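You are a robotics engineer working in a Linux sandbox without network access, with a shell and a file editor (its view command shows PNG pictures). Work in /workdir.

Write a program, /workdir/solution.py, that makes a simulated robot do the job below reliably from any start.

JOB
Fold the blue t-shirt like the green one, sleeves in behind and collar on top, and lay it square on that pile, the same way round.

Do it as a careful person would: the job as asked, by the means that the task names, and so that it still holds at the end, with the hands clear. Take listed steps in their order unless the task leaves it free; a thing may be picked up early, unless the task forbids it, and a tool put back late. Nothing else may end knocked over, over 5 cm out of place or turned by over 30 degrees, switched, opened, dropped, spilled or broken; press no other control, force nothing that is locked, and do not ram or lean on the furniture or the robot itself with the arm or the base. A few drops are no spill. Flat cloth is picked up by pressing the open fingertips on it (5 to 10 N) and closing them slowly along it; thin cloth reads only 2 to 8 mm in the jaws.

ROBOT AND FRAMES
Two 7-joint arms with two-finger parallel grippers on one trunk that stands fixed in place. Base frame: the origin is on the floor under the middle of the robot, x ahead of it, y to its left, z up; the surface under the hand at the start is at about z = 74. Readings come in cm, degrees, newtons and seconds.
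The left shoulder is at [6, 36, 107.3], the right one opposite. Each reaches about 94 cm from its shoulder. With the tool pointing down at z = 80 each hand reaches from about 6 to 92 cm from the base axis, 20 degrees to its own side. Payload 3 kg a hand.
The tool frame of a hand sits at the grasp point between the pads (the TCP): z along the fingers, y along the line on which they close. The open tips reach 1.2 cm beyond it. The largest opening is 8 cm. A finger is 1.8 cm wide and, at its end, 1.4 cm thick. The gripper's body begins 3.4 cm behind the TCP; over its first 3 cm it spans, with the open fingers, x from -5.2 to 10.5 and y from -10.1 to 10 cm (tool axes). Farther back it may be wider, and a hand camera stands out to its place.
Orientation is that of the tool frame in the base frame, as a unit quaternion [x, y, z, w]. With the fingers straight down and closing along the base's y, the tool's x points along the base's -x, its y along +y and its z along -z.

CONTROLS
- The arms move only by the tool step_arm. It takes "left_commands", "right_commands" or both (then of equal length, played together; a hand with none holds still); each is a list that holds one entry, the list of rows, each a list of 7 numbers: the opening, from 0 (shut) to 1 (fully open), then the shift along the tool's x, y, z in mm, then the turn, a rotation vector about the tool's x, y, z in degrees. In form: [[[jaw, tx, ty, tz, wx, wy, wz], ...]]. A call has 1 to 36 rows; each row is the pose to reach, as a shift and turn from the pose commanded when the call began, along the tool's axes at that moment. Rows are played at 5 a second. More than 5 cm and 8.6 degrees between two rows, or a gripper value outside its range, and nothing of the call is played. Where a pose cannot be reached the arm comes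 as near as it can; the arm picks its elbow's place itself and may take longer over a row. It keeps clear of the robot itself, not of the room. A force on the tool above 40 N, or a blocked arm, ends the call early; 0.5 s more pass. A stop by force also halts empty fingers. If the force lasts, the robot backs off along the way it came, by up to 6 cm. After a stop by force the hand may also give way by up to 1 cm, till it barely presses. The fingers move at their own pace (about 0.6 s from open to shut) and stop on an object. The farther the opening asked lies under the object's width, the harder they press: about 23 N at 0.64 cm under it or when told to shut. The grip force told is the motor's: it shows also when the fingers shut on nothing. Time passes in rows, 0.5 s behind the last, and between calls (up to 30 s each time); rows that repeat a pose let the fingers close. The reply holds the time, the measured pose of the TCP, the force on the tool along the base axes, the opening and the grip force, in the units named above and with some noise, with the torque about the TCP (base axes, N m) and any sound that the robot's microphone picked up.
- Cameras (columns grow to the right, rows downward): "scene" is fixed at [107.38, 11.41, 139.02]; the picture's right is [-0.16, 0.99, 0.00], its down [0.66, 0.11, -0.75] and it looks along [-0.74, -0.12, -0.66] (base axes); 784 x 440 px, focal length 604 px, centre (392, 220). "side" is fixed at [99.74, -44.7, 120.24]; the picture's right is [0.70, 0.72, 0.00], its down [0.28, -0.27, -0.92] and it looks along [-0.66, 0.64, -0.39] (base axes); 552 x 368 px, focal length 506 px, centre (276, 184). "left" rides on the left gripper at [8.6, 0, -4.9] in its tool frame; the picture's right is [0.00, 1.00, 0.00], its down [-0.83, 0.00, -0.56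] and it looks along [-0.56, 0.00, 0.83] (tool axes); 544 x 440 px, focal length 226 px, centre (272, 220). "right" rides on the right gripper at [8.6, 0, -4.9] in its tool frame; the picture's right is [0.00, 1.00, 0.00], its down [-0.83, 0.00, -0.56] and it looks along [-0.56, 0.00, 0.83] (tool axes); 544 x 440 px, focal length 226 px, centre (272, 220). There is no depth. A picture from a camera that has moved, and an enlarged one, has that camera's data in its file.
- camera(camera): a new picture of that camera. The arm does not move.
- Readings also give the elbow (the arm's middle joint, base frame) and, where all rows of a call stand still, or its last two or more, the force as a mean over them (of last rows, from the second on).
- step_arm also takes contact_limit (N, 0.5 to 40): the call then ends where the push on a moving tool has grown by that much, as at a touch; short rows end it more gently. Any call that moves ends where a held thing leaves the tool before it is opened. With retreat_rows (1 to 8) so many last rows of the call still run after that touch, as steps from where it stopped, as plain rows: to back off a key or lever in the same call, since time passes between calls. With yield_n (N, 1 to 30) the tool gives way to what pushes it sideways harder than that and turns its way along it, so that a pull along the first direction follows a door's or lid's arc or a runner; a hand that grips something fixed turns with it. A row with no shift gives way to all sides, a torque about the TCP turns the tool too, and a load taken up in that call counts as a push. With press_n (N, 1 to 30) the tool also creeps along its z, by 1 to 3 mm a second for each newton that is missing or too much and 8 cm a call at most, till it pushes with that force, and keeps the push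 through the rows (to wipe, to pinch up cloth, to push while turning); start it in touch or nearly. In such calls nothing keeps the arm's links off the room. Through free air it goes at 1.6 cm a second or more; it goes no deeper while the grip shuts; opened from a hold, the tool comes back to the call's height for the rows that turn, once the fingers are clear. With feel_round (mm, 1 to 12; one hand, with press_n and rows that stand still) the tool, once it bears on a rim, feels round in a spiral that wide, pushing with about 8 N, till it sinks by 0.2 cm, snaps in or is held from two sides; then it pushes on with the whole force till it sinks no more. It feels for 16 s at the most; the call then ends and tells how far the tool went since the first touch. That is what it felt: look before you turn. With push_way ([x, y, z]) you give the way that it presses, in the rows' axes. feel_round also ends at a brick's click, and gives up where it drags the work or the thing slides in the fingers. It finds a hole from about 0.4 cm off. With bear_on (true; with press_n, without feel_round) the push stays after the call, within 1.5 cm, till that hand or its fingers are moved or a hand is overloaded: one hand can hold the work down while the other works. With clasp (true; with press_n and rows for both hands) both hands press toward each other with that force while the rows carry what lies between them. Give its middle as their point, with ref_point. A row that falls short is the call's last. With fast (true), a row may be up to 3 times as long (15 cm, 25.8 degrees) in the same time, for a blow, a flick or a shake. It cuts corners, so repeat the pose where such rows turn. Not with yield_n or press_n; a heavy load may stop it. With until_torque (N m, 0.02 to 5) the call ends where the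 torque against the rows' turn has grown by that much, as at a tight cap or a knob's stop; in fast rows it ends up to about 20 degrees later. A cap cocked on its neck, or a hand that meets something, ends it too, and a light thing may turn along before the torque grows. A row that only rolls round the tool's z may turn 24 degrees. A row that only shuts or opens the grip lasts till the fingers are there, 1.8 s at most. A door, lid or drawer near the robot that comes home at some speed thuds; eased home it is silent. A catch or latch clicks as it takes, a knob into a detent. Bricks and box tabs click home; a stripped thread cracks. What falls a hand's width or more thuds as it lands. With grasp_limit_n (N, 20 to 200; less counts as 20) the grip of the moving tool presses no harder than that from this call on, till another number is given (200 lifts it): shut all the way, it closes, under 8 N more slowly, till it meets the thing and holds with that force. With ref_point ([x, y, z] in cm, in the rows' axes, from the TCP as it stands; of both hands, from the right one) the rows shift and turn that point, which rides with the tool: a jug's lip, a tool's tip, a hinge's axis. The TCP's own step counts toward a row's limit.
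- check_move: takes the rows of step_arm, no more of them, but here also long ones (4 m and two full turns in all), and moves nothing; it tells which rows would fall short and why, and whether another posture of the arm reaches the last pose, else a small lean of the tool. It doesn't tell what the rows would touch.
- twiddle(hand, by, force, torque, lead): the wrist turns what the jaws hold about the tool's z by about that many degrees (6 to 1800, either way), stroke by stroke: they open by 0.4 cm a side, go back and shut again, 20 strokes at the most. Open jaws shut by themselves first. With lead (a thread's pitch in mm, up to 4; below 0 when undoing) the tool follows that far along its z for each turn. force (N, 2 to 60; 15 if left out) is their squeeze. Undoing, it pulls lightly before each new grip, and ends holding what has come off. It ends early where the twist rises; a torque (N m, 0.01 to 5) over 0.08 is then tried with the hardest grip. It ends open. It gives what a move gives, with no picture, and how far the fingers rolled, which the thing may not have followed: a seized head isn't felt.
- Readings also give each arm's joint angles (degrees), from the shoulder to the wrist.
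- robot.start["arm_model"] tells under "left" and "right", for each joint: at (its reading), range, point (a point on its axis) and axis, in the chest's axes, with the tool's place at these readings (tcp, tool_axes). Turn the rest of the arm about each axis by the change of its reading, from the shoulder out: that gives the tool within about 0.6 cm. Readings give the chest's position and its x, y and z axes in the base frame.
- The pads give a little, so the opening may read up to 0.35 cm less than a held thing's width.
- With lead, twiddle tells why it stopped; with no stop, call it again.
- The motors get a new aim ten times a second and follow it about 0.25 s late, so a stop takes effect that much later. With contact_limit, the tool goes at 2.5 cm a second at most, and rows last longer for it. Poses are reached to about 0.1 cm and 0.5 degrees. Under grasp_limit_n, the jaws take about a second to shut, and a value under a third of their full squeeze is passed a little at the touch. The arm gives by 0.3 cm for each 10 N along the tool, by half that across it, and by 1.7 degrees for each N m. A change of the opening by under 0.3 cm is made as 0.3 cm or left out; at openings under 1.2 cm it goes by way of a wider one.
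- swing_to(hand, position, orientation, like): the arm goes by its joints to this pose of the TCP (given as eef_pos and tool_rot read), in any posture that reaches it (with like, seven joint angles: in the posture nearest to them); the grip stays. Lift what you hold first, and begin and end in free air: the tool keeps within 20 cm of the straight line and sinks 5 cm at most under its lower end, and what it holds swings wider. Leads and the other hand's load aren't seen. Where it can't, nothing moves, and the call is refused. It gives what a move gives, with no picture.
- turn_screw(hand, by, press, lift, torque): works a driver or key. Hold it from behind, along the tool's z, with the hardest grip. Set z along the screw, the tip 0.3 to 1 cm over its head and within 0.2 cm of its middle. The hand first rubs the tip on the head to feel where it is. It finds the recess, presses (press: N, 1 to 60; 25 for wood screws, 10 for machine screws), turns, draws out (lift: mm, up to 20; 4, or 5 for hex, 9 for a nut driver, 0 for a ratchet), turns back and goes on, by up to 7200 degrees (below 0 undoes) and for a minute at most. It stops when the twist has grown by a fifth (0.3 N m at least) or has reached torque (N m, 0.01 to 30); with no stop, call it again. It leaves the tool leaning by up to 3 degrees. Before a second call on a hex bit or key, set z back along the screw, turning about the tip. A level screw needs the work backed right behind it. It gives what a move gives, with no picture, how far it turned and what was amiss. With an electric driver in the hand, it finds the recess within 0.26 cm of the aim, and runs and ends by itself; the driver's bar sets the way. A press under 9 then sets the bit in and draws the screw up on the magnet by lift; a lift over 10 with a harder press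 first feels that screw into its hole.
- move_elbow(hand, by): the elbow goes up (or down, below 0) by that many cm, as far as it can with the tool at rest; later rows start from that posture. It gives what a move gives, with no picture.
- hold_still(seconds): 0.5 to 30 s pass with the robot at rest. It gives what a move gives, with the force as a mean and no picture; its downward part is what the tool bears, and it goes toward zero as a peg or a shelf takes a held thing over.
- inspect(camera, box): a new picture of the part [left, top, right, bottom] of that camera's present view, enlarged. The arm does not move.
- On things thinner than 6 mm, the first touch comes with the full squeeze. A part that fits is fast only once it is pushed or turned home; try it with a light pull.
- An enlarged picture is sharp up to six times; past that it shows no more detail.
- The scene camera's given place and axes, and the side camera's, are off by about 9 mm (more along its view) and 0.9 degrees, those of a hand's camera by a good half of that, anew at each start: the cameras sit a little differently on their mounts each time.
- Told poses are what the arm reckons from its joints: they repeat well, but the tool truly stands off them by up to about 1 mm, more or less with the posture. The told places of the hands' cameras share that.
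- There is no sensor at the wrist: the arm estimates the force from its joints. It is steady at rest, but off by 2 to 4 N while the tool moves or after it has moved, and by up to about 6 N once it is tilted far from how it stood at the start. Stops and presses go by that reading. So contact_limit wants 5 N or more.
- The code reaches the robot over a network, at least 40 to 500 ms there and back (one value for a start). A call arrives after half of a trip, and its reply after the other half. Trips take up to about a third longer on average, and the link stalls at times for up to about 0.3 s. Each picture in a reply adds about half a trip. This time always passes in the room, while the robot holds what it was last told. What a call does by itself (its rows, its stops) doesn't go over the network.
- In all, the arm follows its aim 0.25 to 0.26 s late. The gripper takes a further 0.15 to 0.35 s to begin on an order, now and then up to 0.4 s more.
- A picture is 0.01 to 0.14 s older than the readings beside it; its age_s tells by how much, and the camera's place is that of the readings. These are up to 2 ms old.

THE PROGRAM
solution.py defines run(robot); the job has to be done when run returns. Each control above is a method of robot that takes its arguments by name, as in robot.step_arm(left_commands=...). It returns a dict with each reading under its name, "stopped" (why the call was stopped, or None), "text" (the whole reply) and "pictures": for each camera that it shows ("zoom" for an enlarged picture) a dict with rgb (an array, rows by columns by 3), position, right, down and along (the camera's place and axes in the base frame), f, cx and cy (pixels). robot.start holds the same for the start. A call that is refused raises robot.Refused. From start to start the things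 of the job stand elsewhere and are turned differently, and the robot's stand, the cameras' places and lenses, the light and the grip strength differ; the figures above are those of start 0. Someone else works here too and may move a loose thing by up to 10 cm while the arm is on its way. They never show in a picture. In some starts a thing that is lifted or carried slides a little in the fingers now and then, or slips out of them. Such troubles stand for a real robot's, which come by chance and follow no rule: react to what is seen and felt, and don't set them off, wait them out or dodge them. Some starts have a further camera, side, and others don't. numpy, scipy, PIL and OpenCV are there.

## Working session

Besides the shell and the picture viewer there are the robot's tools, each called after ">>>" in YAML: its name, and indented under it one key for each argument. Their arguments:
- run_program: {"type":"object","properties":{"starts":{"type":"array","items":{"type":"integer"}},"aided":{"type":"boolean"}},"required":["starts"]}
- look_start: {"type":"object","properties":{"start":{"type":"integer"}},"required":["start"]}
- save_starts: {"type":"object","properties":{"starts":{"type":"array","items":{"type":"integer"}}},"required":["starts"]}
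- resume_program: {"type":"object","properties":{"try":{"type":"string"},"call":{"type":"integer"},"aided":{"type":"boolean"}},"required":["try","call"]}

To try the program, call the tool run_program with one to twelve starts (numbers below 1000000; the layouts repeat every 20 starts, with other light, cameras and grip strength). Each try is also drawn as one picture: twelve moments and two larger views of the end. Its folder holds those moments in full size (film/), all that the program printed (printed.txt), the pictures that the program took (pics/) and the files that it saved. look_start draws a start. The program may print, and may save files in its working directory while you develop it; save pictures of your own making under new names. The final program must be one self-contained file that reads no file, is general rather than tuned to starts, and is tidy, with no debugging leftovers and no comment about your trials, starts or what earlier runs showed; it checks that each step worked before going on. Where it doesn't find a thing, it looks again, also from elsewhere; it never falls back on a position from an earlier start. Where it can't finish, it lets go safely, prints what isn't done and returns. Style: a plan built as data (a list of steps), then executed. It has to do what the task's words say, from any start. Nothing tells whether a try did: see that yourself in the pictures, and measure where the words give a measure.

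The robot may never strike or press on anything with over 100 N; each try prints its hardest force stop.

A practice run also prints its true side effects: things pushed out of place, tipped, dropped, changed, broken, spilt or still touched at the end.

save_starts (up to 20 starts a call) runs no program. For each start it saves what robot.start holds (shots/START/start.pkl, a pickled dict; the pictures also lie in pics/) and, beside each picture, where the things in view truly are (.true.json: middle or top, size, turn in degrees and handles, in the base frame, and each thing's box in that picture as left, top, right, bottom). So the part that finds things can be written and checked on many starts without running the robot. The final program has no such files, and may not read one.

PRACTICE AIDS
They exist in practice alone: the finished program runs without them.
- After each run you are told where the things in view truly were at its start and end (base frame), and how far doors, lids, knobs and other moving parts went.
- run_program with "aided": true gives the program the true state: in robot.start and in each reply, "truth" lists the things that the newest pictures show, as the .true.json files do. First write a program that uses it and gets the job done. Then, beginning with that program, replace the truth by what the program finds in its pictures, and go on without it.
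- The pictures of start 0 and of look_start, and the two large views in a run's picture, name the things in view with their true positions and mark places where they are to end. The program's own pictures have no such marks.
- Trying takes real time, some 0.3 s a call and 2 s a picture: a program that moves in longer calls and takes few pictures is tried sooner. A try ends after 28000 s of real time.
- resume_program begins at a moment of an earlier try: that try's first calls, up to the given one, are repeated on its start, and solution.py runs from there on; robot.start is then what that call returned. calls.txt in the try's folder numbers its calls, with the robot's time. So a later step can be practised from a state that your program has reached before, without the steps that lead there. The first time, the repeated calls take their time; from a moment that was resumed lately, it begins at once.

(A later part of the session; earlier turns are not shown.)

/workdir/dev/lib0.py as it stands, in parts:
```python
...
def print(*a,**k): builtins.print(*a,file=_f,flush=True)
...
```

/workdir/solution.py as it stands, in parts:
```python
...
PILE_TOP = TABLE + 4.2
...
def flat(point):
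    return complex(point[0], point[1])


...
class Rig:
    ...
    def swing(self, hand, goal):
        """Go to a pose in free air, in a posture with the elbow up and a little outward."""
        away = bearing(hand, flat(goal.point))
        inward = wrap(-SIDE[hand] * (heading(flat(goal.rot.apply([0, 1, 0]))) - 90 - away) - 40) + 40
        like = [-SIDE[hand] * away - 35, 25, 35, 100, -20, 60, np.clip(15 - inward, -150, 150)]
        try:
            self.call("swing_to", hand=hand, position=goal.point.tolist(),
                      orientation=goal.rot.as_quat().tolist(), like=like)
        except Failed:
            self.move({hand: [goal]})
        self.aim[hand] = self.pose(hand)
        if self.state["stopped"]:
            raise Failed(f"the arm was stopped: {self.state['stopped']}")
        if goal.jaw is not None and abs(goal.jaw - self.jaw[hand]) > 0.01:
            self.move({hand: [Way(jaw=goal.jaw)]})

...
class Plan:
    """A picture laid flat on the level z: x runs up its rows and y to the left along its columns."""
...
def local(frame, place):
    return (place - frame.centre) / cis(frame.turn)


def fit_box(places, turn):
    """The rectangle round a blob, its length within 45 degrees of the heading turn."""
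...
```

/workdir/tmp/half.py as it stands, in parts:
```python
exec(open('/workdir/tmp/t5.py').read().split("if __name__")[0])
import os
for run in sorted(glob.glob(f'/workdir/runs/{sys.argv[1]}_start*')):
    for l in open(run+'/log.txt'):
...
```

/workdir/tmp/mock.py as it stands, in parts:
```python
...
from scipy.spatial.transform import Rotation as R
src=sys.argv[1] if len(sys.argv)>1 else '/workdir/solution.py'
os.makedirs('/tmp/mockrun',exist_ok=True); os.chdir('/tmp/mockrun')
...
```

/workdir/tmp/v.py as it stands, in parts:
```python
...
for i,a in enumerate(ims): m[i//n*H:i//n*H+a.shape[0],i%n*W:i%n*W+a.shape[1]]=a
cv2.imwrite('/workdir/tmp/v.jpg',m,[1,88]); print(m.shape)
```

>>> run_program:
  starts: [61,62,64,66,69,72,79,60,63,65,67,70]

```text
start 61: the program ran to its end; ended at 532 s after 206 calls; force stops 0; side effects: none; picture: runs/036_start61/film.png
truly, at the start (base frame, cm): blue t-shirt middle [68.4, 0.4, 76.6], its own corners (two of the hem, then the upper outer ends) [[70.2, -0.2, 74.1], [66.5, 5.3, 74.1], [64.0, 8.8, 74.5], [75.5, -6.5, 74.1]], the middle of its top edge [67.6, 11.8, 74.1], 24% lying open; folded green t-shirt middle [69.9, -35.3, 77.1], turned -66.0 degrees; folded grey t-shirt middle [70.6, -34.7, 75.0], turned -68.0 degrees; wooden peg middle [90.0, -27.5, 74.8], turned -10.0 degrees
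truly, at the end (base frame, cm): blue t-shirt middle [70.1, -36.9, 79.4], its own corners (two of the hem, then the upper outer ends) [[79.4, -31.4, 78.3], [80.5, -34.3, 78.7], [68.6, -30.9, 79.2], [74.0, -37.6, 78.2]], the middle of its top edge [80.3, -33.2, 79.8], 26% lying open; folded green t-shirt middle [69.5, -35.6, 77.1], turned -65.0 degrees; folded grey t-shirt middle [70.3, -35.3, 75.0], turned -66.0 degrees

start 62: the program ran to its end; ended at 498 s after 198 calls; force stops 0; side effects: none; picture: runs/036_start62/film.png
truly, at the start (base frame, cm): blue t-shirt middle [71.2, 4.5, 76.6], its own corners (two of the hem, then the upper outer ends) [[72.9, 3.8, 74.1], [69.9, 9.7, 74.1], [68.0, 13.5, 74.5], [77.3, -3.2, 74.1]], the middle of its top edge [71.9, 16.0, 74.1], 24% lying open; folded green t-shirt middle [69.6, -34.8, 77.1], turned -87.0 degrees; folded grey t-shirt middle [70.7, -34.3, 75.0], turned -90.0 degrees; tub middle [85.0, 40.5, 76.5], turned -90.0 degrees
truly, at the end (base frame, cm): blue t-shirt middle [69.1, -36.0, 79.4], its own corners (two of the hem, then the upper outer ends) [[76.4, -36.6, 78.3], [78.2, -38.1, 78.3], [72.0, -32.9, 79.8], [69.9, -38.9, 78.3]], the middle of its top edge [80.6, -36.1, 78.3], 26% lying open; folded green t-shirt middle [69.9, -35.1, 77.1], turned -92.0 degrees; folded grey t-shirt middle [70.8, -35.2, 75.0], turned -94.0 degrees

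start 64: the program ran to its end; ended at 321 s after 117 calls; force stops 0; side effects: none; picture: runs/036_start64/film.png
truly, at the start (base frame, cm): blue t-shirt middle [66.7, 17.2, 76.6], its own corners (two of the hem, then the upper outer ends) [[68.5, 16.8, 74.1], [64.3, 22.0, 74.1], [61.6, 25.2, 74.5], [74.3, 10.9, 74.1]], the middle of its top edge [64.9, 28.6, 74.1], 24% lying open; folded green t-shirt middle [69.4, -30.1, 77.1], turned -100.0 degrees; folded grey t-shirt middle [70.4, -30.3, 75.0], turned -103.0 degrees; wooden peg middle [90.0, -22.5, 74.8], turned -10.0 degrees
truly, at the end (base frame, cm): blue t-shirt middle [68.9, -31.3, 79.4], its own corners (two of the hem, then the upper outer ends) [[79.7, -31.3, 78.3], [77.4, -33.8, 78.3], [70.5, -26.0, 79.2], [71.7, -34.4, 78.2]], the middle of its top edge [79.5, -34.0, 78.7], 26% lying open; folded green t-shirt middle [69.2, -30.3, 77.1], turned -101.0 degrees; folded grey t-shirt middle [70.2, -30.7, 75.0], turned -102.0 degrees

start 66: the program ran to its end; ended at 1022 s after 440 calls; force stops 0; side effects: none; picture: runs/036_start66/film.png
truly, at the start (base frame, cm): blue t-shirt middle [66.9, -5.6, 76.6], its own corners (two of the hem, then the upper outer ends) [[68.4, -6.8, 74.1], [66.9, -0.3, 74.1], [65.9, 3.8, 74.5], [71.0, -14.6, 74.1]], the middle of its top edge [70.3, 5.4, 74.1], 24% lying open; folded green t-shirt middle [69.8, -34.1, 77.1], turned -83.0 degrees; folded grey t-shirt middle [71.0, -33.2, 75.0], turned -86.0 degrees; wooden peg middle [90.0, -32.5, 74.8], turned -10.0 degrees
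truly, at the end (base frame, cm): blue t-shirt middle [69.3, -34.4, 79.5], its own corners (two of the hem, then the upper outer ends) [[76.7, -34.3, 78.6], [78.1, -35.4, 78.3], [72.9, -28.9, 79.7], [70.8, -35.3, 78.3]], the middle of its top edge [81.0, -33.7, 78.2], 26% lying open; folded green t-shirt middle [69.6, -33.8, 77.1], turned -85.0 degrees; folded grey t-shirt middle [70.7, -33.2, 75.0], turned -86.0 degrees

start 69: the program ran to its end; ended at 492 s after 190 calls; force stops 0; side effects: wh pile was pushed out of place; picture: runs/036_start69/film.png
truly, at the start (base frame, cm): blue t-shirt middle [71.2, -7.8, 76.6], its own corners (two of the hem, then the upper outer ends) [[72.6, -9.1, 74.1], [71.7, -2.4, 74.1], [71.1, 1.7, 74.5], [74.5, -17.1, 74.1]], the middle of its top edge [75.7, 2.9, 74.1], 24% lying open; folded green t-shirt middle [68.8, -48.3, 77.1], turned -106.0 degrees; folded grey t-shirt middle [69.8, -48.2, 75.0], turned -109.0 degrees; tub middle [85.0, 30.5, 76.5], turned -90.0 degrees
truly, at the end (base frame, cm): blue t-shirt middle [73.1, -23.0, 79.5], its own corners (two of the hem, then the upper outer ends) [[82.4, -21.6, 78.3], [80.9, -26.5, 78.9], [75.5, -18.3, 79.1], [74.3, -25.8, 78.4]], the middle of its top edge [84.0, -26.8, 78.4], 26% lying open
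Not done: put the pile back (a hand fell short of its pose).

start 72: the program ran to its end; ended at 386 s after 154 calls; force stops 0; side effects: none; picture: runs/036_start72/film.png
truly, at the start (base frame, cm): blue t-shirt middle [67.7, 12.1, 76.6], its own corners (two of the hem, then the upper outer ends) [[69.2, 11.1, 74.1], [67.2, 17.4, 74.1], [65.8, 21.4, 74.5], [72.5, 3.5, 74.1]], the middle of its top edge [70.1, 23.3, 74.1], 24% lying open; folded green t-shirt middle [69.0, -34.9, 77.1], turned -114.0 degrees; folded grey t-shirt middle [69.9, -34.4, 75.0], turned -117.0 degrees
truly, at the end (base frame, cm): blue t-shirt middle [69.3, -35.0, 79.7], its own corners (two of the hem, then the upper outer ends) [[77.6, -39.1, 78.5], [75.6, -39.5, 78.4], [74.9, -32.3, 79.2], [69.7, -35.9, 78.2]], the middle of its top edge [80.2, -38.4, 78.7], 25% lying open; folded green t-shirt middle [69.3, -34.7, 77.1], turned -115.0 degrees; folded grey t-shirt middle [70.1, -34.4, 75.0], turned -116.0 degrees

start 79: the program ran to its end; ended at 838 s after 334 calls; force stops 0; side effects: none; picture: runs/036_start79/film.png
truly, at the start (base frame, cm): blue t-shirt middle [69.6, -7.1, 76.6], its own corners (two of the hem, then the upper outer ends) [[71.2, -8.2, 74.1], [69.3, -1.8, 74.1], [68.0, 2.3, 74.5], [74.2, -15.8, 74.1]], the middle of its top edge [72.4, 4.1, 74.1], 24% lying open; folded green t-shirt middle [68.9, -44.9, 77.1], turned -69.0 degrees; folded grey t-shirt middle [69.8, -44.0, 75.0], turned -72.0 degrees; tub middle [85.0, 35.5, 76.5], turned -90.0 degrees; wooden peg middle [90.0, -37.5, 74.8], turned -10.0 degrees
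truly, at the end (base frame, cm): blue t-shirt middle [69.0, -46.2, 79.5], its own corners (two of the hem, then the upper outer ends) [[78.0, -43.6, 78.3], [77.5, -47.9, 78.4], [70.9, -41.0, 79.2], [69.2, -46.7, 78.3]], the middle of its top edge [79.6, -43.5, 79.0], 27% lying open; folded green t-shirt middle [68.5, -45.2, 77.1], turned -73.0 degrees; folded grey t-shirt middle [69.4, -44.5, 75.0], turned -74.0 degrees

start 60: the program ran to its end; ended at 571 s after 224 calls; force stops 0; side effects: none; picture: runs/036_start60/film.png
truly, at the start (base frame, cm): blue t-shirt middle [68.2, 2.8, 76.6], its own corners (two of the hem, then the upper outer ends) [[70.1, 2.5, 74.1], [65.6, 7.4, 74.1], [62.8, 10.6, 74.5], [76.1, -3.2, 74.1]], the middle of its top edge [66.0, 14.0, 74.1], 24% lying open; folded green t-shirt middle [67.4, -37.0, 77.1], turned -96.0 degrees; folded grey t-shirt middle [68.4, -37.3, 75.0], turned -99.0 degrees; wooden peg middle [90.0, -27.5, 74.8], turned -10.0 degrees
truly, at the end (base frame, cm): blue t-shirt middle [66.8, -38.1, 79.4], its own corners (two of the hem, then the upper outer ends) [[74.7, -39.4, 78.3], [75.5, -41.6, 78.3], [71.6, -33.8, 79.1], [68.1, -38.9, 78.2]], the middle of its top edge [78.6, -38.6, 78.3], 27% lying open; folded green t-shirt middle [67.5, -37.0, 77.1], turned -98.0 degrees; folded grey t-shirt middle [68.4, -37.6, 75.0], turned -99.0 degrees

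start 63: the program ran to its end; ended at 708 s after 281 calls; force stops 0; side effects: none; picture: runs/036_start63/film.png
truly, at the start (base frame, cm): blue t-shirt middle [69.4, 1.4, 76.6], its own corners (two of the hem, then the upper outer ends) [[71.2, 0.8, 74.1], [67.5, 6.4, 74.1], [65.1, 9.8, 74.5], [76.4, -5.6, 74.1]], the middle of its top edge [68.7, 12.8, 74.1], 24% lying open; folded green t-shirt middle [73.4, -36.4, 77.1], turned -82.0 degrees; folded grey t-shirt middle [74.6, -35.4, 75.0], turned -85.0 degrees
truly, at the end (base frame, cm): blue t-shirt middle [73.0, -37.0, 79.8], its own corners (two of the hem, then the upper outer ends) [[81.9, -36.2, 78.3], [82.0, -38.5, 78.7], [76.6, -32.8, 79.6], [72.5, -38.6, 78.3]], the middle of its top edge [83.8, -35.6, 79.1], 26% lying open; folded green t-shirt middle [73.7, -36.3, 77.1], turned -85.0 degrees; folded grey t-shirt middle [74.8, -35.7, 75.0], turned -87.0 degrees

start 65: the program ran to its end; ended at 971 s after 412 calls; force stops 0; side effects: none; picture: runs/036_start65/film.png
truly, at the start (base frame, cm): blue t-shirt middle [68.2, 16.9, 76.6], its own corners (two of the hem, then the upper outer ends) [[70.1, 16.7, 74.1], [65.3, 21.4, 74.1], [62.3, 24.4, 74.5], [76.5, 11.5, 74.1]], the middle of its top edge [65.2, 28.0, 74.1], 24% lying open; folded green t-shirt middle [66.4, -16.7, 77.1], turned -92.0 degrees; folded grey t-shirt middle [67.4, -16.6, 75.0], turned -94.0 degrees
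truly, at the end (base frame, cm): blue t-shirt middle [65.8, -16.7, 79.5], its own corners (two of the hem, then the upper outer ends) [[74.4, -16.9, 78.3], [74.1, -19.7, 79.1], [69.4, -12.6, 79.1], [64.9, -19.3, 78.2]], the middle of its top edge [77.0, -16.2, 78.7], 27% lying open; folded green t-shirt middle [66.4, -16.7, 77.1], turned -92.0 degrees

start 67: the program ran to its end; ended at 455 s after 187 calls; force stops 0; side effects: none; picture: runs/036_start67/film.png
truly, at the start (base frame, cm): blue t-shirt middle [69.2, -3.6, 76.6], its own corners (two of the hem, then the upper outer ends) [[70.9, -4.5, 74.1], [68.2, 1.7, 74.1], [66.5, 5.5, 74.5], [74.9, -11.7, 74.1]], the middle of its top edge [70.6, 7.8, 74.1], 24% lying open; folded green t-shirt middle [69.6, -36.1, 77.1], turned -82.0 degrees; folded grey t-shirt middle [70.7, -35.0, 75.0], turned -84.0 degrees
truly, at the end (base frame, cm): blue t-shirt middle [68.8, -38.0, 79.5], its own corners (two of the hem, then the upper outer ends) [[78.8, -34.8, 78.3], [75.5, -37.8, 79.1], [71.5, -32.3, 79.1], [71.3, -38.6, 78.2]], the middle of its top edge [79.8, -36.0, 78.6], 26% lying open; folded green t-shirt middle [69.5, -36.3, 77.1], turned -83.0 degrees; folded grey t-shirt middle [70.7, -35.4, 75.0], turned -84.0 degrees

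start 70: the program ran to its end; ended at 330 s after 139 calls; force stops 0; side effects: none; picture: runs/036_start70/film.png
truly, at the start (base frame, cm): blue t-shirt middle [76.2, -3.7, 76.6], its own corners (two of the hem, then the upper outer ends) [[77.7, -4.8, 74.1], [76.0, 1.6, 74.1], [74.8, 5.7, 74.5], [80.5, -12.6, 74.1]], the middle of its top edge [79.2, 7.4, 74.1], 24% lying open; folded green t-shirt middle [73.4, -30.9, 77.1], turned -86.0 degrees; folded grey t-shirt middle [74.6, -30.3, 75.0], turned -89.0 degrees
truly, at the end (base frame, cm): blue t-shirt middle [73.7, -32.5, 79.8], its own corners (two of the hem, then the upper outer ends) [[81.9, -32.8, 78.3], [75.6, -37.1, 80.0], [76.7, -28.3, 80.9], [77.3, -28.8, 78.2]], the middle of its top edge [83.8, -33.9, 78.7], 25% lying open; folded green t-shirt middle [73.5, -31.0, 77.1], turned -88.0 degrees; folded grey t-shirt middle [74.5, -30.6, 75.0], turned -90.0 degrees
```

```bash
cd /workdir; cp solution.py clean_036.py; rm -rf src_036; cp -r src src_036; ls runs/036_start69 runs/036_start69/film runs/036_start69/pics | head -80; tail -22 runs/036_start69/calls.txt | cut -c1-260
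```

```text
runs/036_start69:
calls.txt
film
film.png
pics
printed.txt
solution.py

runs/036_start69/film:
00_0s.png
01_29s.png
02_55s.png
03_85s.png
04_110s.png
05_147s.png
06_178s.png
07_229s.png
08_271s.png
09_341s.png
10_407s.png
11_492s.png

runs/036_start69/pics:
000_left.json
000_left.png
000_right.json
000_right.png
000_scene.json
000_scene.png
000_side.json
000_side.png
002_left.json
002_left.png
004_right.json
004_right.png
008_zoom.json
008_zoom.png
022_zoom.json
022_zoom.png
036_zoom.json
036_zoom.png
052_zoom.json
052_zoom.png
067_zoom.json
067_zoom.png
084_zoom.json
084_zoom.png
092_zoom.json
092_zoom.png
094_zoom.json
094_zoom.png
097_zoom.json
097_zoom.png
099_zoom.json
099_zoom.png
111_zoom.json
111_zoom.png
125_zoom.json
125_zoom.png
141_zoom.json
141_zoom.png
156_zoom.json
156_zoom.png
171_zoom.json
171_zoom.png
173_zoom.json
173_zoom.png
181_zoom.json
181_zoom.png
183_zoom.json
183_zoom.png
206_zoom.json
206_zoom.png
169 439.9 s step_arm
170 440.2 s inspect
171 445.3 s swing_to
172 446.7 s step_arm
173 448.1 s step_arm
174 450.2 s step_arm
175 451.4 s swing_to
176 453.9 s step_arm
177 457.9 s swing_to
178 463.6 s swing_to
179 464.9 s step_arm
180 466.1 s step_arm
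181 467.0 s step_arm
182 468.7 s step_arm
183 470.7 s swing_to
184 473.4 s step_arm
185 477.4 s swing_to
186 483.5 s swing_to
187 484.8 s step_arm
188 486.2 s step_arm
189 487.1 s step_arm
190 492.1 s swing_to
```

View /workdir/runs/036_start69/film.png

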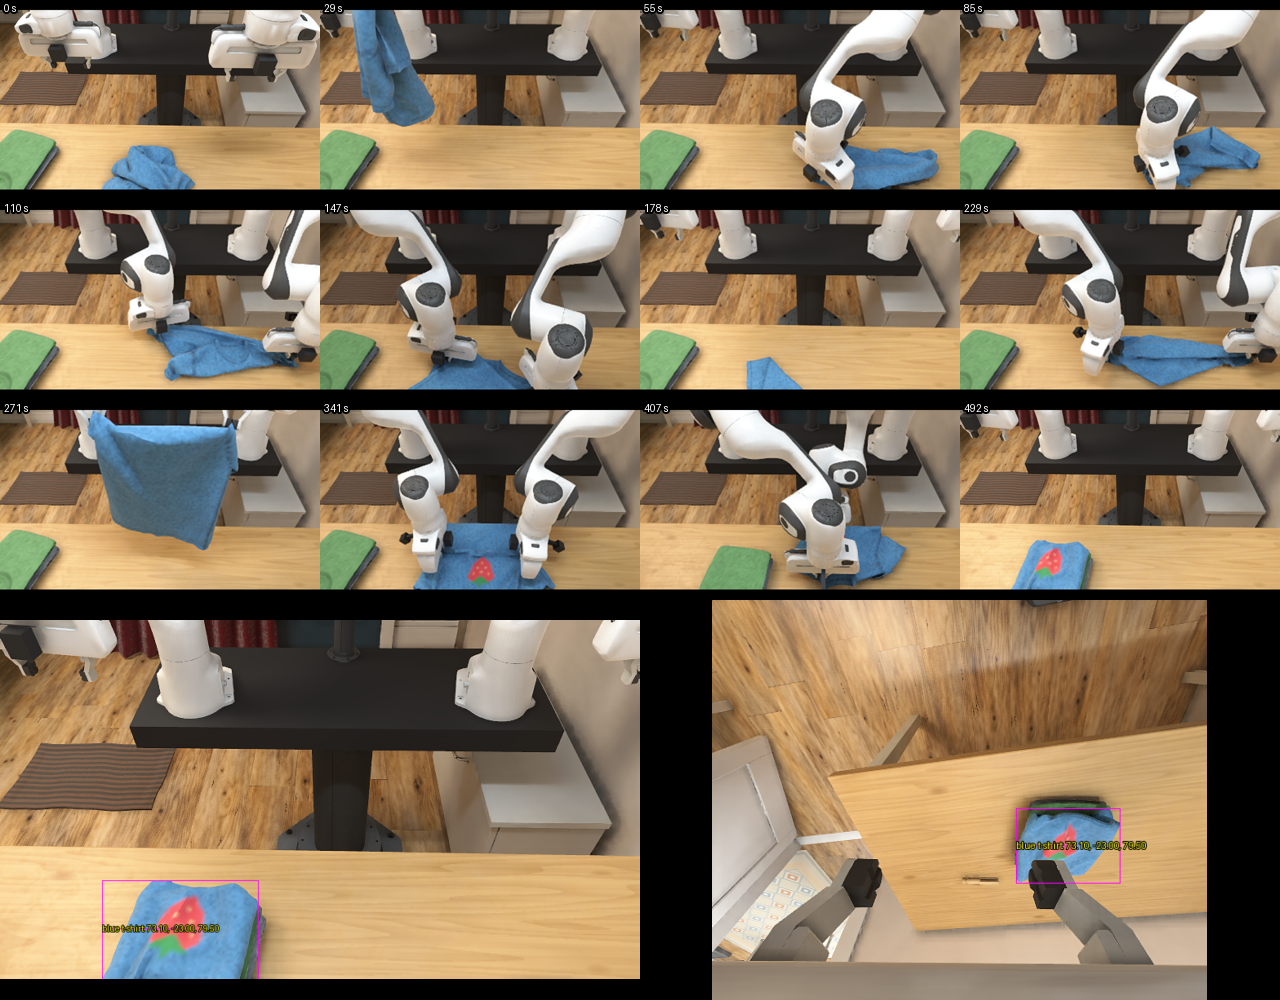

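```bash
cd /workdir; cat tmp/v.py; cat runs/036_start70/pics/$(ls runs/036_start70/pics | grep json | tail -1); cat > tmp/ends.py <<'E'
import sys,glob,json,numpy as np,cv2,os
G={'__name__':'s'}; exec(open('/workdir/solution.py').read(),G); globals().update({k:v for k,v in G.items() if k[0]!='_'})
def load(f):
    j=json.load(open(f[:-4]+'.json')); j['rgb']=cv2.imread(f)[:,:,::-1].copy()
    for k in ('position','right','down','along'): j[k]=np.array(j[k],float)
    return j
tiles=[]
for run in sorted(glob.glob(f'/workdir/runs/{sys.argv[1]}_start*')):
    fs=sorted(glob.glob(run+'/pics/*zoom.png'),key=lambda f:int(os.path.basename(f).split('_')[0]))
    p=load(fs[-1]); z=PILE_TOP+1.5
    c=p['position']+(lambda d:d*(z-p['position'][2])/d[2])(p['along']+p['right']*(p['rgb'].shape[1]/2-p['cx'])/p['f']+p['down']*(p['rgb'].shape[0]/2-p['cy'])/p['f'])
    pl=Plan(p,flat(c),z,(26,26)); c=pl.places[pl.shirt].mean(); pl=Plan(p,c,z,(17,17))
    places=pl.places[pl.shirt]; box=fit_box(places,0); ob=local(box.frame,places)
    out=np.maximum(abs(ob.real)-box.length/2,abs(ob.imag)-box.width/2)
    ext=np.ptp(np.percentile(ob.real,[.3,99.7])),np.ptp(np.percentile(ob.imag,[.3,99.7]))
    print(os.path.basename(run),'turn %.1f box %.1f x %.1f ext %.1f x %.1f stick %.1f front %.1f'%(box.frame.turn,box.length,box.width,*ext,np.percentile(out,99.9),local(box.frame,pl.places[pl.print]).imag.mean()))
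    Plan.CELL=0.1; im=np.ascontiguousarray(Plan(p,c,z,(17,17)).rgb[:,:,::-1]); Plan.CELL=0.2
    cv2.putText(im,os.path.basename(run),(3,14),0,0.5,(0,0,0)); tiles.append(im)
while len(tiles)%4: tiles.append(0*tiles[0])
cv2.imwrite('/workdir/tmp/v.jpg',np.vstack([np.hstack(tiles[i:i+4]) for i in range(0,len(tiles),4)]))
E
python tmp/ends.py 036
```

```text
import sys,cv2,numpy as np
# v.py ncol scale files...
n=int(sys.argv[1]); sc=float(sys.argv[2]); ims=[]
for f in sys.argv[3:]:
    a=cv2.imread(f)
    if a is None: print('missing',f); continue
    a=cv2.resize(a,None,fx=sc,fy=sc,interpolation=cv2.INTER_CUBIC if sc>1 else cv2.INTER_AREA)
    cv2.putText(a,'/'.join(f.split('/')[-2:]),(3,14),0,0.45,(0,255,255),1); ims.append(a)
H=max(a.shape[0] for a in ims); W=max(a.shape[1] for a in ims)
m=np.zeros((H*((len(ims)+n-1)//n),W*n,3),np.uint8)
for i,a in enumerate(ims): m[i//n*H:i//n*H+a.shape[0],i%n*W:i%n*W+a.shape[1]]=a
cv2.imwrite('/workdir/tmp/v.jpg',m,[1,88]); print(m.shape)
{"position": [57.28, -30.81, 118.24], "right": [-0.0012, 1.0, 0.0016], "down": [0.9112, 0.0004, 0.4119], "along": [0.4119, 0.0019, -0.9112], "f": 336.3, "cx": 274.2, "cy": 268.4, "age_s": 0.03}036_start60 turn -8.0 box 21.4 x 17.4 ext 21.9 x 17.6 stick 0.7 front 0.0
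036_start61 turn 26.5 box 21.8 x 17.8 ext 22.6 x 18.1 stick 1.0 front -0.1
036_start62 turn 0.0 box 21.1 x 17.9 ext 21.6 x 18.0 stick 0.6 front 0.1
036_start63 turn 4.0 box 20.3 x 18.5 ext 21.1 x 18.7 stick 0.9 front -0.5
036_start64 turn -12.5 box 20.8 x 17.6 ext 21.3 x 17.9 stick 0.8 front 0.2
036_start65 turn 0.0 box 21.7 x 18.7 ext 22.4 x 18.8 stick 0.7 front -0.1
036_start66 turn 0.0 box 20.9 x 16.4 ext 22.1 x 16.8 stick 0.9 front -0.4
036_start67 turn 6.0 box 21.0 x 17.7 ext 21.8 x 18.1 stick 0.6 front 0.1
036_start69 turn -9.0 box 20.0 x 17.5 ext 20.9 x 17.7 stick 1.0 front -0.9
036_start70 turn 0.0 box 20.6 x 17.9 ext 21.4 x 18.4 stick 1.0 front -0.9
036_start72 turn -25.5 box 20.9 x 17.0 ext 21.3 x 17.1 stick 0.7 front 0.5
036_start79 turn 13.0 box 20.9 x 18.1 ext 21.5 x 18.3 stick 0.8 front -0.8
```

View /workdir/tmp/v.jpg

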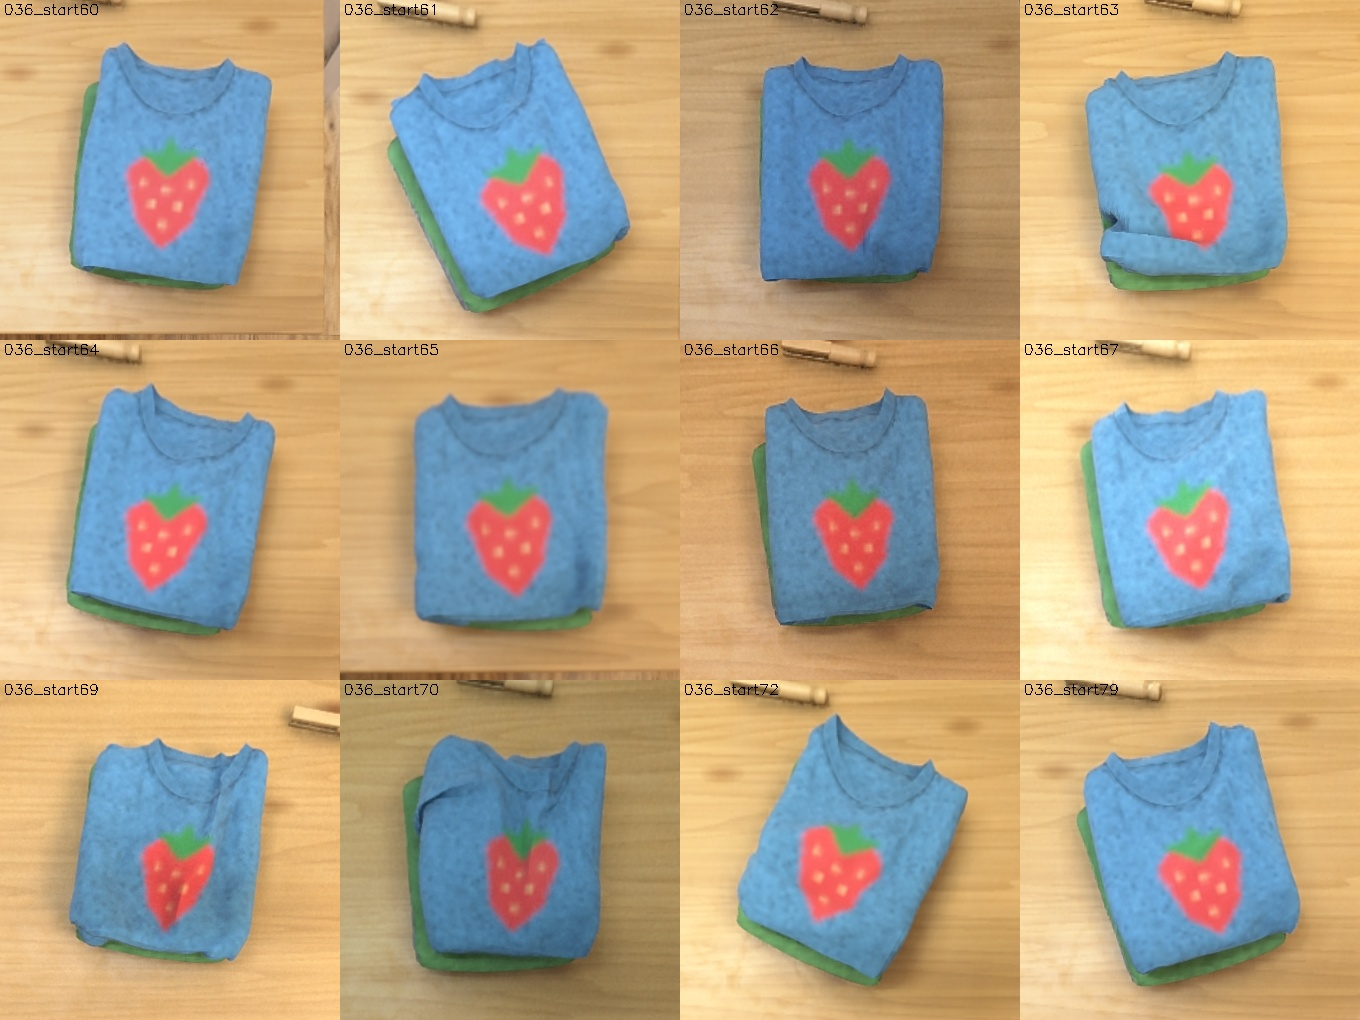

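```bash
cd /workdir; for s in 63 70; do ls runs/036_start$s/pics/*zoom.png | xargs -n1 basename | tr '\n' ' '; echo; done; python tmp/v.py 4 0.6 $(ls runs/036_start63/pics/*zoom.png | tail -8) $(ls runs/036_start70/pics/*zoom.png | tail -8)
```

```text
008_zoom.png 022_zoom.png 037_zoom.png 051_zoom.png 067_zoom.png 076_zoom.png 078_zoom.png 080_zoom.png 093_zoom.png 107_zoom.png 110_zoom.png 123_zoom.png 135_zoom.png 148_zoom.png 161_zoom.png 163_zoom.png 174_zoom.png 187_zoom.png 200_zoom.png 208_zoom.png 210_zoom.png 212_zoom.png 227_zoom.png 241_zoom.png 255_zoom.png 271_zoom.png 285_zoom.png 287_zoom.png 295_zoom.png 297_zoom.png 319_zoom.png 326_zoom.png 
008_zoom.png 022_zoom.png 037_zoom.png 051_zoom.png 067_zoom.png 084_zoom.png 103_zoom.png 119_zoom.png 121_zoom.png 129_zoom.png 131_zoom.png 164_zoom.png 172_zoom.png 
(1056, 1304, 3)
```

View /workdir/tmp/v.jpg

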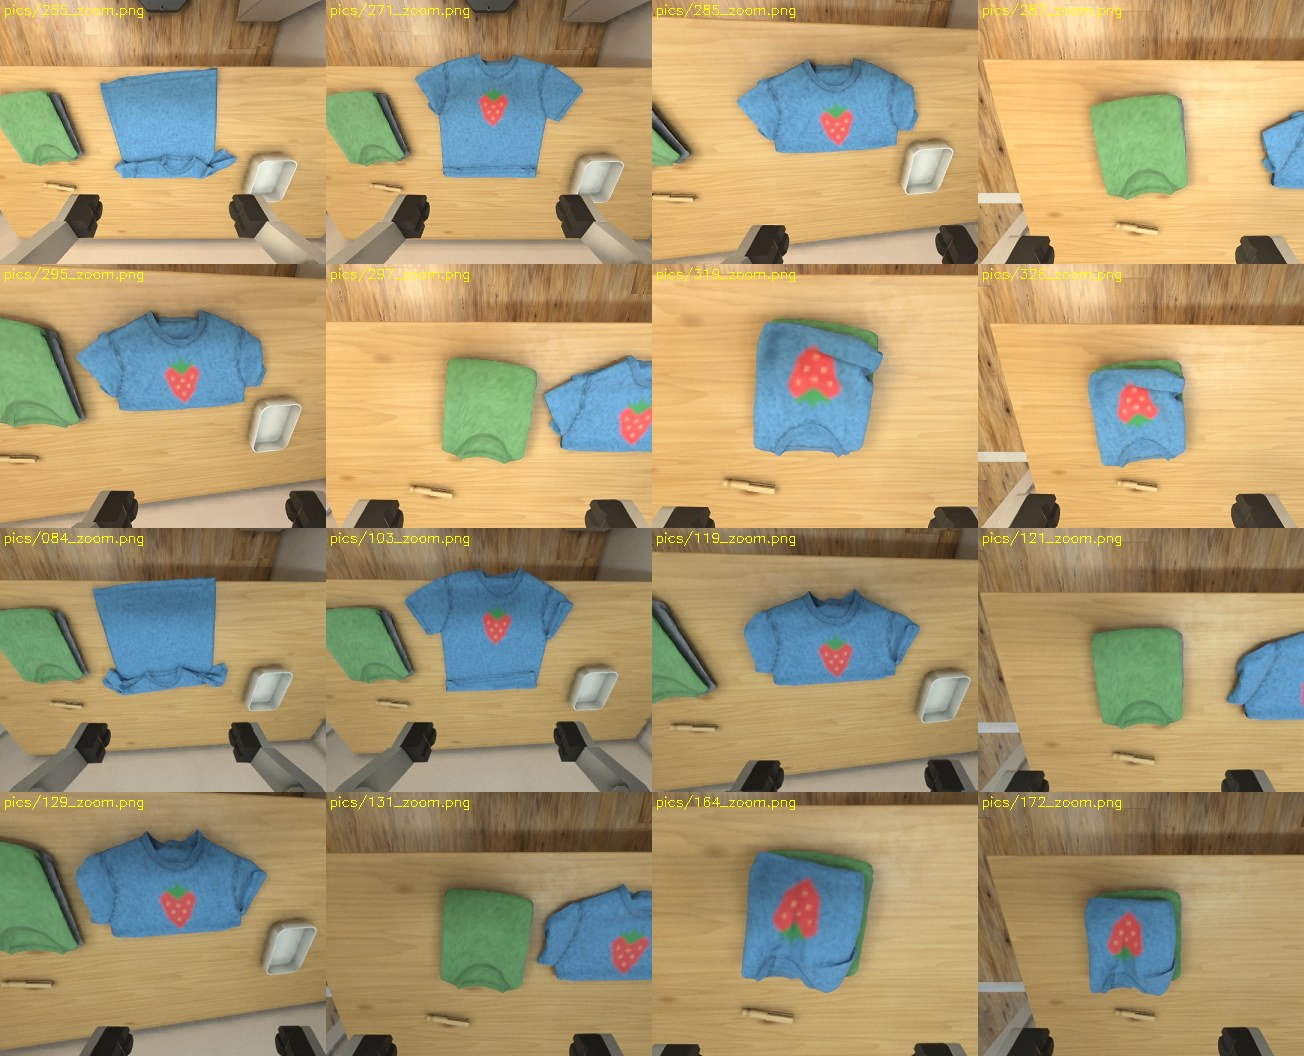

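```bash
cd /workdir; ls runs/036_start70/film runs/036_start63/film; tail -42 runs/036_start70/calls.txt | tr '\n' ';'; echo; tail -32 runs/036_start63/calls.txt | tr '\n' ';'; for s in 45 48 50 55; do echo; echo $s; grep -E "take_tuck|lay_on_pile|FOLLOW" runs/034_start$s/log.txt | grep -E "lay_on_pile" | head -16 | cut -c1-230; done
```

```text
runs/036_start63/film:
00_0s.png
01_29s.png
02_63s.png
03_96s.png
04_127s.png
05_164s.png
06_219s.png
07_281s.png
08_357s.png
09_447s.png
10_589s.png
11_708s.png

runs/036_start70/film:
00_0s.png
01_16s.png
02_38s.png
03_65s.png
04_91s.png
05_112s.png
06_132s.png
07_162s.png
08_191s.png
09_242s.png
10_291s.png
11_330s.png
98 232.3 s step_arm;99 233.9 s step_arm;100 237.5 s swing_to;101 237.6 s inspect;102 239.5 s swing_to;103 239.6 s inspect;104 242.1 s swing_to;105 246.5 s swing_to;106 249.1 s swing_to;107 250.7 s step_arm;108 250.8 s check_move;109 253.9 s step_arm;110 255.0 s step_arm;111 262.6 s step_arm;112 264.2 s step_arm;113 266.0 s step_arm;114 266.8 s step_arm;115 270.7 s step_arm;116 271.9 s step_arm;117 273.6 s step_arm;118 275.1 s step_arm;119 282.1 s step_arm;120 283.1 s step_arm;121 283.2 s check_move;122 283.3 s check_move;123 291.1 s step_arm;124 292.9 s step_arm;125 299.1 s step_arm;126 301.3 s step_arm;127 303.3 s step_arm;128 305.7 s swing_to;129 310.4 s swing_to;130 311.6 s step_arm;131 311.6 s inspect;132 314.9 s swing_to;133 316.1 s step_arm;134 320.1 s step_arm;135 322.9 s step_arm;136 324.5 s step_arm;137 327.6 s swing_to;138 327.7 s inspect;139 330.1 s swing_to;
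250 629.9 s swing_to;251 630.0 s inspect;252 631.9 s swing_to;253 632.0 s inspect;254 634.6 s swing_to;255 639.0 s swing_to;256 641.6 s swing_to;257 643.2 s step_arm;258 643.3 s check_move;259 646.4 s step_arm;260 647.6 s step_arm;261 655.2 s step_arm;262 656.4 s step_arm;263 656.5 s check_move;264 656.7 s check_move;265 664.8 s step_arm;266 666.5 s step_arm;267 672.9 s step_arm;268 679.6 s step_arm;269 681.8 s step_arm;270 684.1 s swing_to;271 688.7 s swing_to;272 690.1 s step_arm;273 690.3 s inspect;274 692.8 s swing_to;275 694.0 s step_arm;276 698.0 s step_arm;277 701.6 s step_arm;278 703.4 s step_arm;279 705.8 s swing_to;280 706.0 s inspect;281 708.4 s swing_to;
45
[ 1625] 254s swing swing<take_tuck_line<lay_on_pile r:[44.0,-42.0,106.0]F[1,1,0]w7.99q[-9,-28,0,148,0,60,0] 
[ 1629] 259s swing swing<take_tuck_line<lay_on_pile l:[68.0,35.3,100.0]F[1,1,1]w3.17q[-34,20,38,107,-14,58,-160] 
[ 1631] 262s swing swing<take_tuck_line<lay_on_pile r:[50.6,11.3,99.9]F[2,1,0]w7.99q[28,17,23,113,-40,42,77] 
[ 1632] 264s step_ take_tuck_line<lay_on_pile<run l:[76.2,23.4,88.0]F[2,2,1]w3.17q[-16,47,34,85,-29,57,-154] 
[ 1635] 266s step_ take<take_tuck_line<lay_on_pile l:[76.2,23.4,83.1]F[2,1,0]w5.28q[-14,52,32,85,-31,52,-153] r:[59.8,23.3,83.1]F[1,1,0]w5.31q[40,58,16,69,-47,45,78] 
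[ 1641] 267s step_ take<take_tuck_line<lay_on_pile l:[76.2,23.4,75.9]F[1,1,1]w5.28q[-12,59,28,82,-34,48,-152] r:[59.8,23.3,76.0]F[0,1,2]w5.31q[42,67,13,64,-48,41,80] 
[ 1743] 276s step_ take<take_tuck_line<lay_on_pile l:[76.1,23.3,78.5]F[1,1,-1]w0.53q[-13,56,30,84,-33,49,-152] r:[59.6,23.2,78.4]F[1,1,-1]w0.59q[42,63,13,67,-48,42,80] 
[ 1893] 287s step_ lay_on_pile<run<run l:[59.2,-10.0,112.6]F[3,1,-2]w0.49q[85,20,-38,114,61,-12,-41] r:[73.4,-17.9,112.6]F[0,1,0]w0.59q[-26,55,79,64,-49,98,-114] 
[ 1914] 290s step_ lay_on_pile<run<run l:[58.0,-21.9,112.6]F[5,2,-2]w0.49q[110,82,-93,91,49,34,36] r:[74.5,-21.8,112.6]F[-2,2,0]w0.59q[-32,54,81,68,-54,96,-145] 
[ 1963] 296s step_ lay_on_pile<run<run l:[57.7,-24.0,81.4]F[2,1,1]w0.49q[98,86,-65,79,47,28,47] r:[74.3,-24.0,81.4]F[-1,2,1]w0.59q[-37,72,66,87,-69,68,-138] 
[ 1983] 298s step_ release<lay_on_pile<run l:[57.6,-24.1,90.7]F[1,1,0]w3.20q[102,78,-70,84,45,33,42] r:[74.3,-24.0,90.8]F[2,1,0]w3.20q[-40,66,72,88,-64,75,-139] 
[ 1985] 301s step_ lay_on_pile<run<run l:[44.9,3.1,99.4]F[0,1,1]w3.20q[142,43,-96,142,47,34,13] 

48
[ 2063] 346s swing swing<take_tuck_line<lay_on_pile r:[44.0,-41.9,106.0]F[0,-2,1]w8.00q[-10,-28,1,149,0,59,0] 
[ 2068] 350s swing swing<take_tuck_line<lay_on_pile l:[68.0,29.5,100.0]F[0,1,0]w3.20q[-29,21,39,106,-15,58,-154] 
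[ 2070] 353s swing swing<take_tuck_line<lay_on_pile r:[50.9,5.6,100.0]F[-2,-1,0]w8.00q[16,11,30,122,-40,37,75] 
[ 2073] 355s step_ take_tuck_line<lay_on_pile<run l:[76.4,17.6,88.0]F[0,1,0]w3.20q[-9,50,32,80,-29,59,-150] 
[ 2076] 358s step_ take<take_tuck_line<lay_on_pile l:[76.4,17.4,83.0]F[-2,0,-1]w5.26q[-8,54,31,80,-30,55,-150] r:[59.8,17.4,83.0]F[-2,0,1]w5.26q[29,52,22,84,-57,41,84] 
[ 2082] 359s step_ take<take_tuck_line<lay_on_pile l:[76.4,17.4,75.8]F[0,-1,0]w5.26q[-6,62,28,76,-32,50,-149] r:[59.8,17.4,76.1]F[-2,-1,4]w5.26q[32,59,18,80,-60,37,87] 
[ 2179] 369s step_ take<take_tuck_line<lay_on_pile l:[76.2,17.5,78.3]F[-1,0,-2]w0.70q[-7,58,29,79,-32,51,-149] r:[59.8,17.4,78.5]F[0,0,2]w0.82q[31,56,19,82,-58,37,86] 
[ 2286] 378s step_ lay_on_pile<run<run l:[63.4,-27.0,112.5]F[0,2,0]w0.62q[57,44,-9,58,-33,49,61] r:[79.9,-28.7,112.9]F[-2,-1,0]w0.70q[-23,46,54,58,-36,87,-154] 
[ 2298] 379s step_ lay_on_pile<run<run l:[63.4,-27.0,112.4]F[-1,2,0]w0.62q[57,44,-9,58,-33,50,62] r:[79.9,-28.7,112.9]F[-2,-2,0]w0.70q[-23,46,54,58,-36,87,-154] 
[ 2370] 385s step_ lay_on_pile<run<run l:[63.3,-29.2,82.0]F[0,2,2]w0.62q[56,71,-12,55,-30,26,75] r:[79.7,-31.0,81.8]F[0,-1,4]w0.70q[-25,62,43,74,-44,60,-150] 
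[ 2438] 392s step_ release<lay_on_pile<run l:[63.2,-29.1,91.8]F[1,-1,0]w3.24q[56,58,-10,62,-29,30,70] r:[79.7,-30.9,91.5]F[0,-1,1]w3.24q[-28,55,48,75,-41,68,-151] 
[ 2440] 394s step_ lay_on_pile<run<run l:[53.6,-0.7,99.9]F[0,0,-1]w3.24q[44,7,-6,128,-29,26,56] 

50
[ 2089] 382s swing swing<take_tuck_line<lay_on_pile r:[43.9,-42.0,106.0]F[0,0,1]w8.00q[-10,-28,1,149,0,59,0] 
[ 2093] 387s swing swing<take_tuck_line<lay_on_pile l:[68.1,29.6,100.1]F[0,-2,-2]w3.25q[-28,21,38,106,-15,58,-154] 
[ 2096] 390s swing swing<take_tuck_line<lay_on_pile r:[54.1,5.3,100.0]F[0,1,1]w8.00q[14,14,30,119,-41,36,71] 
[ 2098] 392s step_ take_tuck_line<lay_on_pile<run l:[79.5,17.7,88.0]F[1,-2,-1]w3.25q[-6,55,31,69,-28,64,-152] 
[ 2101] 394s step_ take<take_tuck_line<lay_on_pile l:[79.5,17.7,83.0]F[0,-1,-2]w5.25q[-5,60,29,68,-29,59,-152] r:[63.1,17.1,82.9]F[-1,1,0]w5.28q[30,54,20,79,-53,40,77] 
[ 2106] 396s step_ take<take_tuck_line<lay_on_pile l:[79.4,17.7,75.9]F[1,-1,-1]w5.25q[-3,67,27,65,-31,55,-151] r:[63.0,17.1,76.0]F[0,2,3]w5.28q[31,63,18,74,-57,37,80] 
[ 2204] 405s step_ take<take_tuck_line<lay_on_pile l:[79.4,17.8,78.3]F[1,-2,-1]w0.81q[-4,64,28,67,-30,56,-151] r:[63.0,17.2,78.5]F[0,1,0]w0.52q[31,60,19,76,-55,38,79] 
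[ 2312] 414s step_ lay_on_pile<run<run l:[64.6,-27.1,112.5]F[3,0,-2]w0.55q[54,47,-4,53,-35,52,60] r:[81.0,-28.9,112.8]F[-2,0,2]w0.46q[-24,48,58,56,-41,86,-153] 
[ 2329] 416s step_ lay_on_pile<run<run l:[64.5,-27.3,112.4]F[2,0,-2]w0.55q[54,47,-4,52,-35,52,60] r:[81.0,-28.9,112.8]F[-2,0,1]w0.46q[-24,48,58,56,-41,86,-153] 
[ 2407] 422s step_ lay_on_pile<run<run l:[64.2,-29.3,82.1]F[2,-3,-3]w0.52q[55,72,-12,54,-36,22,81] r:[80.6,-31.2,81.7]F[-2,0,1]w0.46q[-28,68,50,70,-52,64,-149] 
[ 2472] 429s step_ release<lay_on_pile<run l:[64.2,-29.2,92.0]F[0,0,-3]w3.22q[54,59,-7,61,-38,27,78] r:[80.8,-31.1,91.2]F[0,0,0]w3.16q[-29,60,53,70,-47,71,-150] 
[ 2474] 431s step_ lay_on_pile<run<run l:[54.3,-0.9,100.0]F[0,-2,-1]w3.22q[40,8,-2,127,-29,26,55] 

55
[ 2212] 404s swing swing<take_tuck_line<lay_on_pile r:[44.0,-42.0,106.0]F[1,1,1]w7.94q[-9,-28,0,148,0,60,0] 
[ 2217] 409s swing swing<take_tuck_line<lay_on_pile l:[68.0,30.2,100.0]F[-1,2,1]w3.23q[-29,21,38,107,-15,58,-155] 
[ 2219] 411s swing swing<take_tuck_line<lay_on_pile r:[55.8,6.1,100.0]F[-2,-2,-1]w7.94q[15,17,29,114,-42,39,72] 
[ 2221] 413s step_ take_tuck_line<lay_on_pile<run l:[81.2,18.1,88.0]F[0,-2,1]w3.23q[-4,59,31,61,-29,66,-155] 
[ 2224] 416s step_ take<take_tuck_line<lay_on_pile l:[81.2,18.0,83.0]F[1,-1,1]w5.24q[-11,69,44,60,-45,67,-150] r:[64.7,18.0,83.0]F[-2,-2,0]w5.24q[31,58,20,72,-51,43,75] 
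[ 2232] 417s step_ take<take_tuck_line<lay_on_pile l:[81.2,18.0,75.9]F[1,-1,0]w5.24q[-8,76,41,56,-46,63,-150] r:[64.7,18.1,76.0]F[-1,1,3]w5.24q[32,66,18,67,-54,40,78] 
[ 2325] 426s step_ take<take_tuck_line<lay_on_pile l:[81.1,18.2,78.4]F[0,-1,-1]w0.84q[-10,72,42,58,-45,63,-150] r:[64.7,18.0,78.4]F[0,0,2]w0.80q[32,63,19,69,-53,40,77] 
[ 2429] 435s step_ lay_on_pile<run<run l:[65.1,-22.1,112.7]F[0,-2,0]w0.76q[38,35,12,74,-44,40,56] r:[80.1,-26.7,112.6]F[0,-1,-2]w0.72q[-24,49,60,58,-42,87,-141] 
[ 2453] 438s step_ lay_on_pile<run<run l:[64.7,-26.7,112.7]F[1,-2,0]w0.76q[48,47,8,52,-46,56,64] r:[80.6,-28.3,112.5]F[-1,0,1]w0.72q[-26,49,61,59,-43,86,-152] 
[ 2509] 444s step_ lay_on_pile<run<run l:[64.3,-28.8,81.5]F[1,-2,0]w0.76q[48,72,2,51,-48,29,82] r:[80.4,-30.6,81.4]F[0,0,0]w0.76q[-27,68,50,71,-52,64,-148] 
[ 2540] 447s step_ release<lay_on_pile<run l:[64.3,-28.9,91.0]F[2,-2,0]w3.15q[46,61,6,58,-48,33,80] r:[80.1,-30.7,90.8]F[0,-1,0]w3.15q[-30,60,55,72,-48,71,-149] 
[ 2542] 449s step_ lay_on_pile<run<run l:[54.1,-0.5,99.5]F[3,-4,-1]w3.15q[26,8,12,127,-32,28,59] 
```

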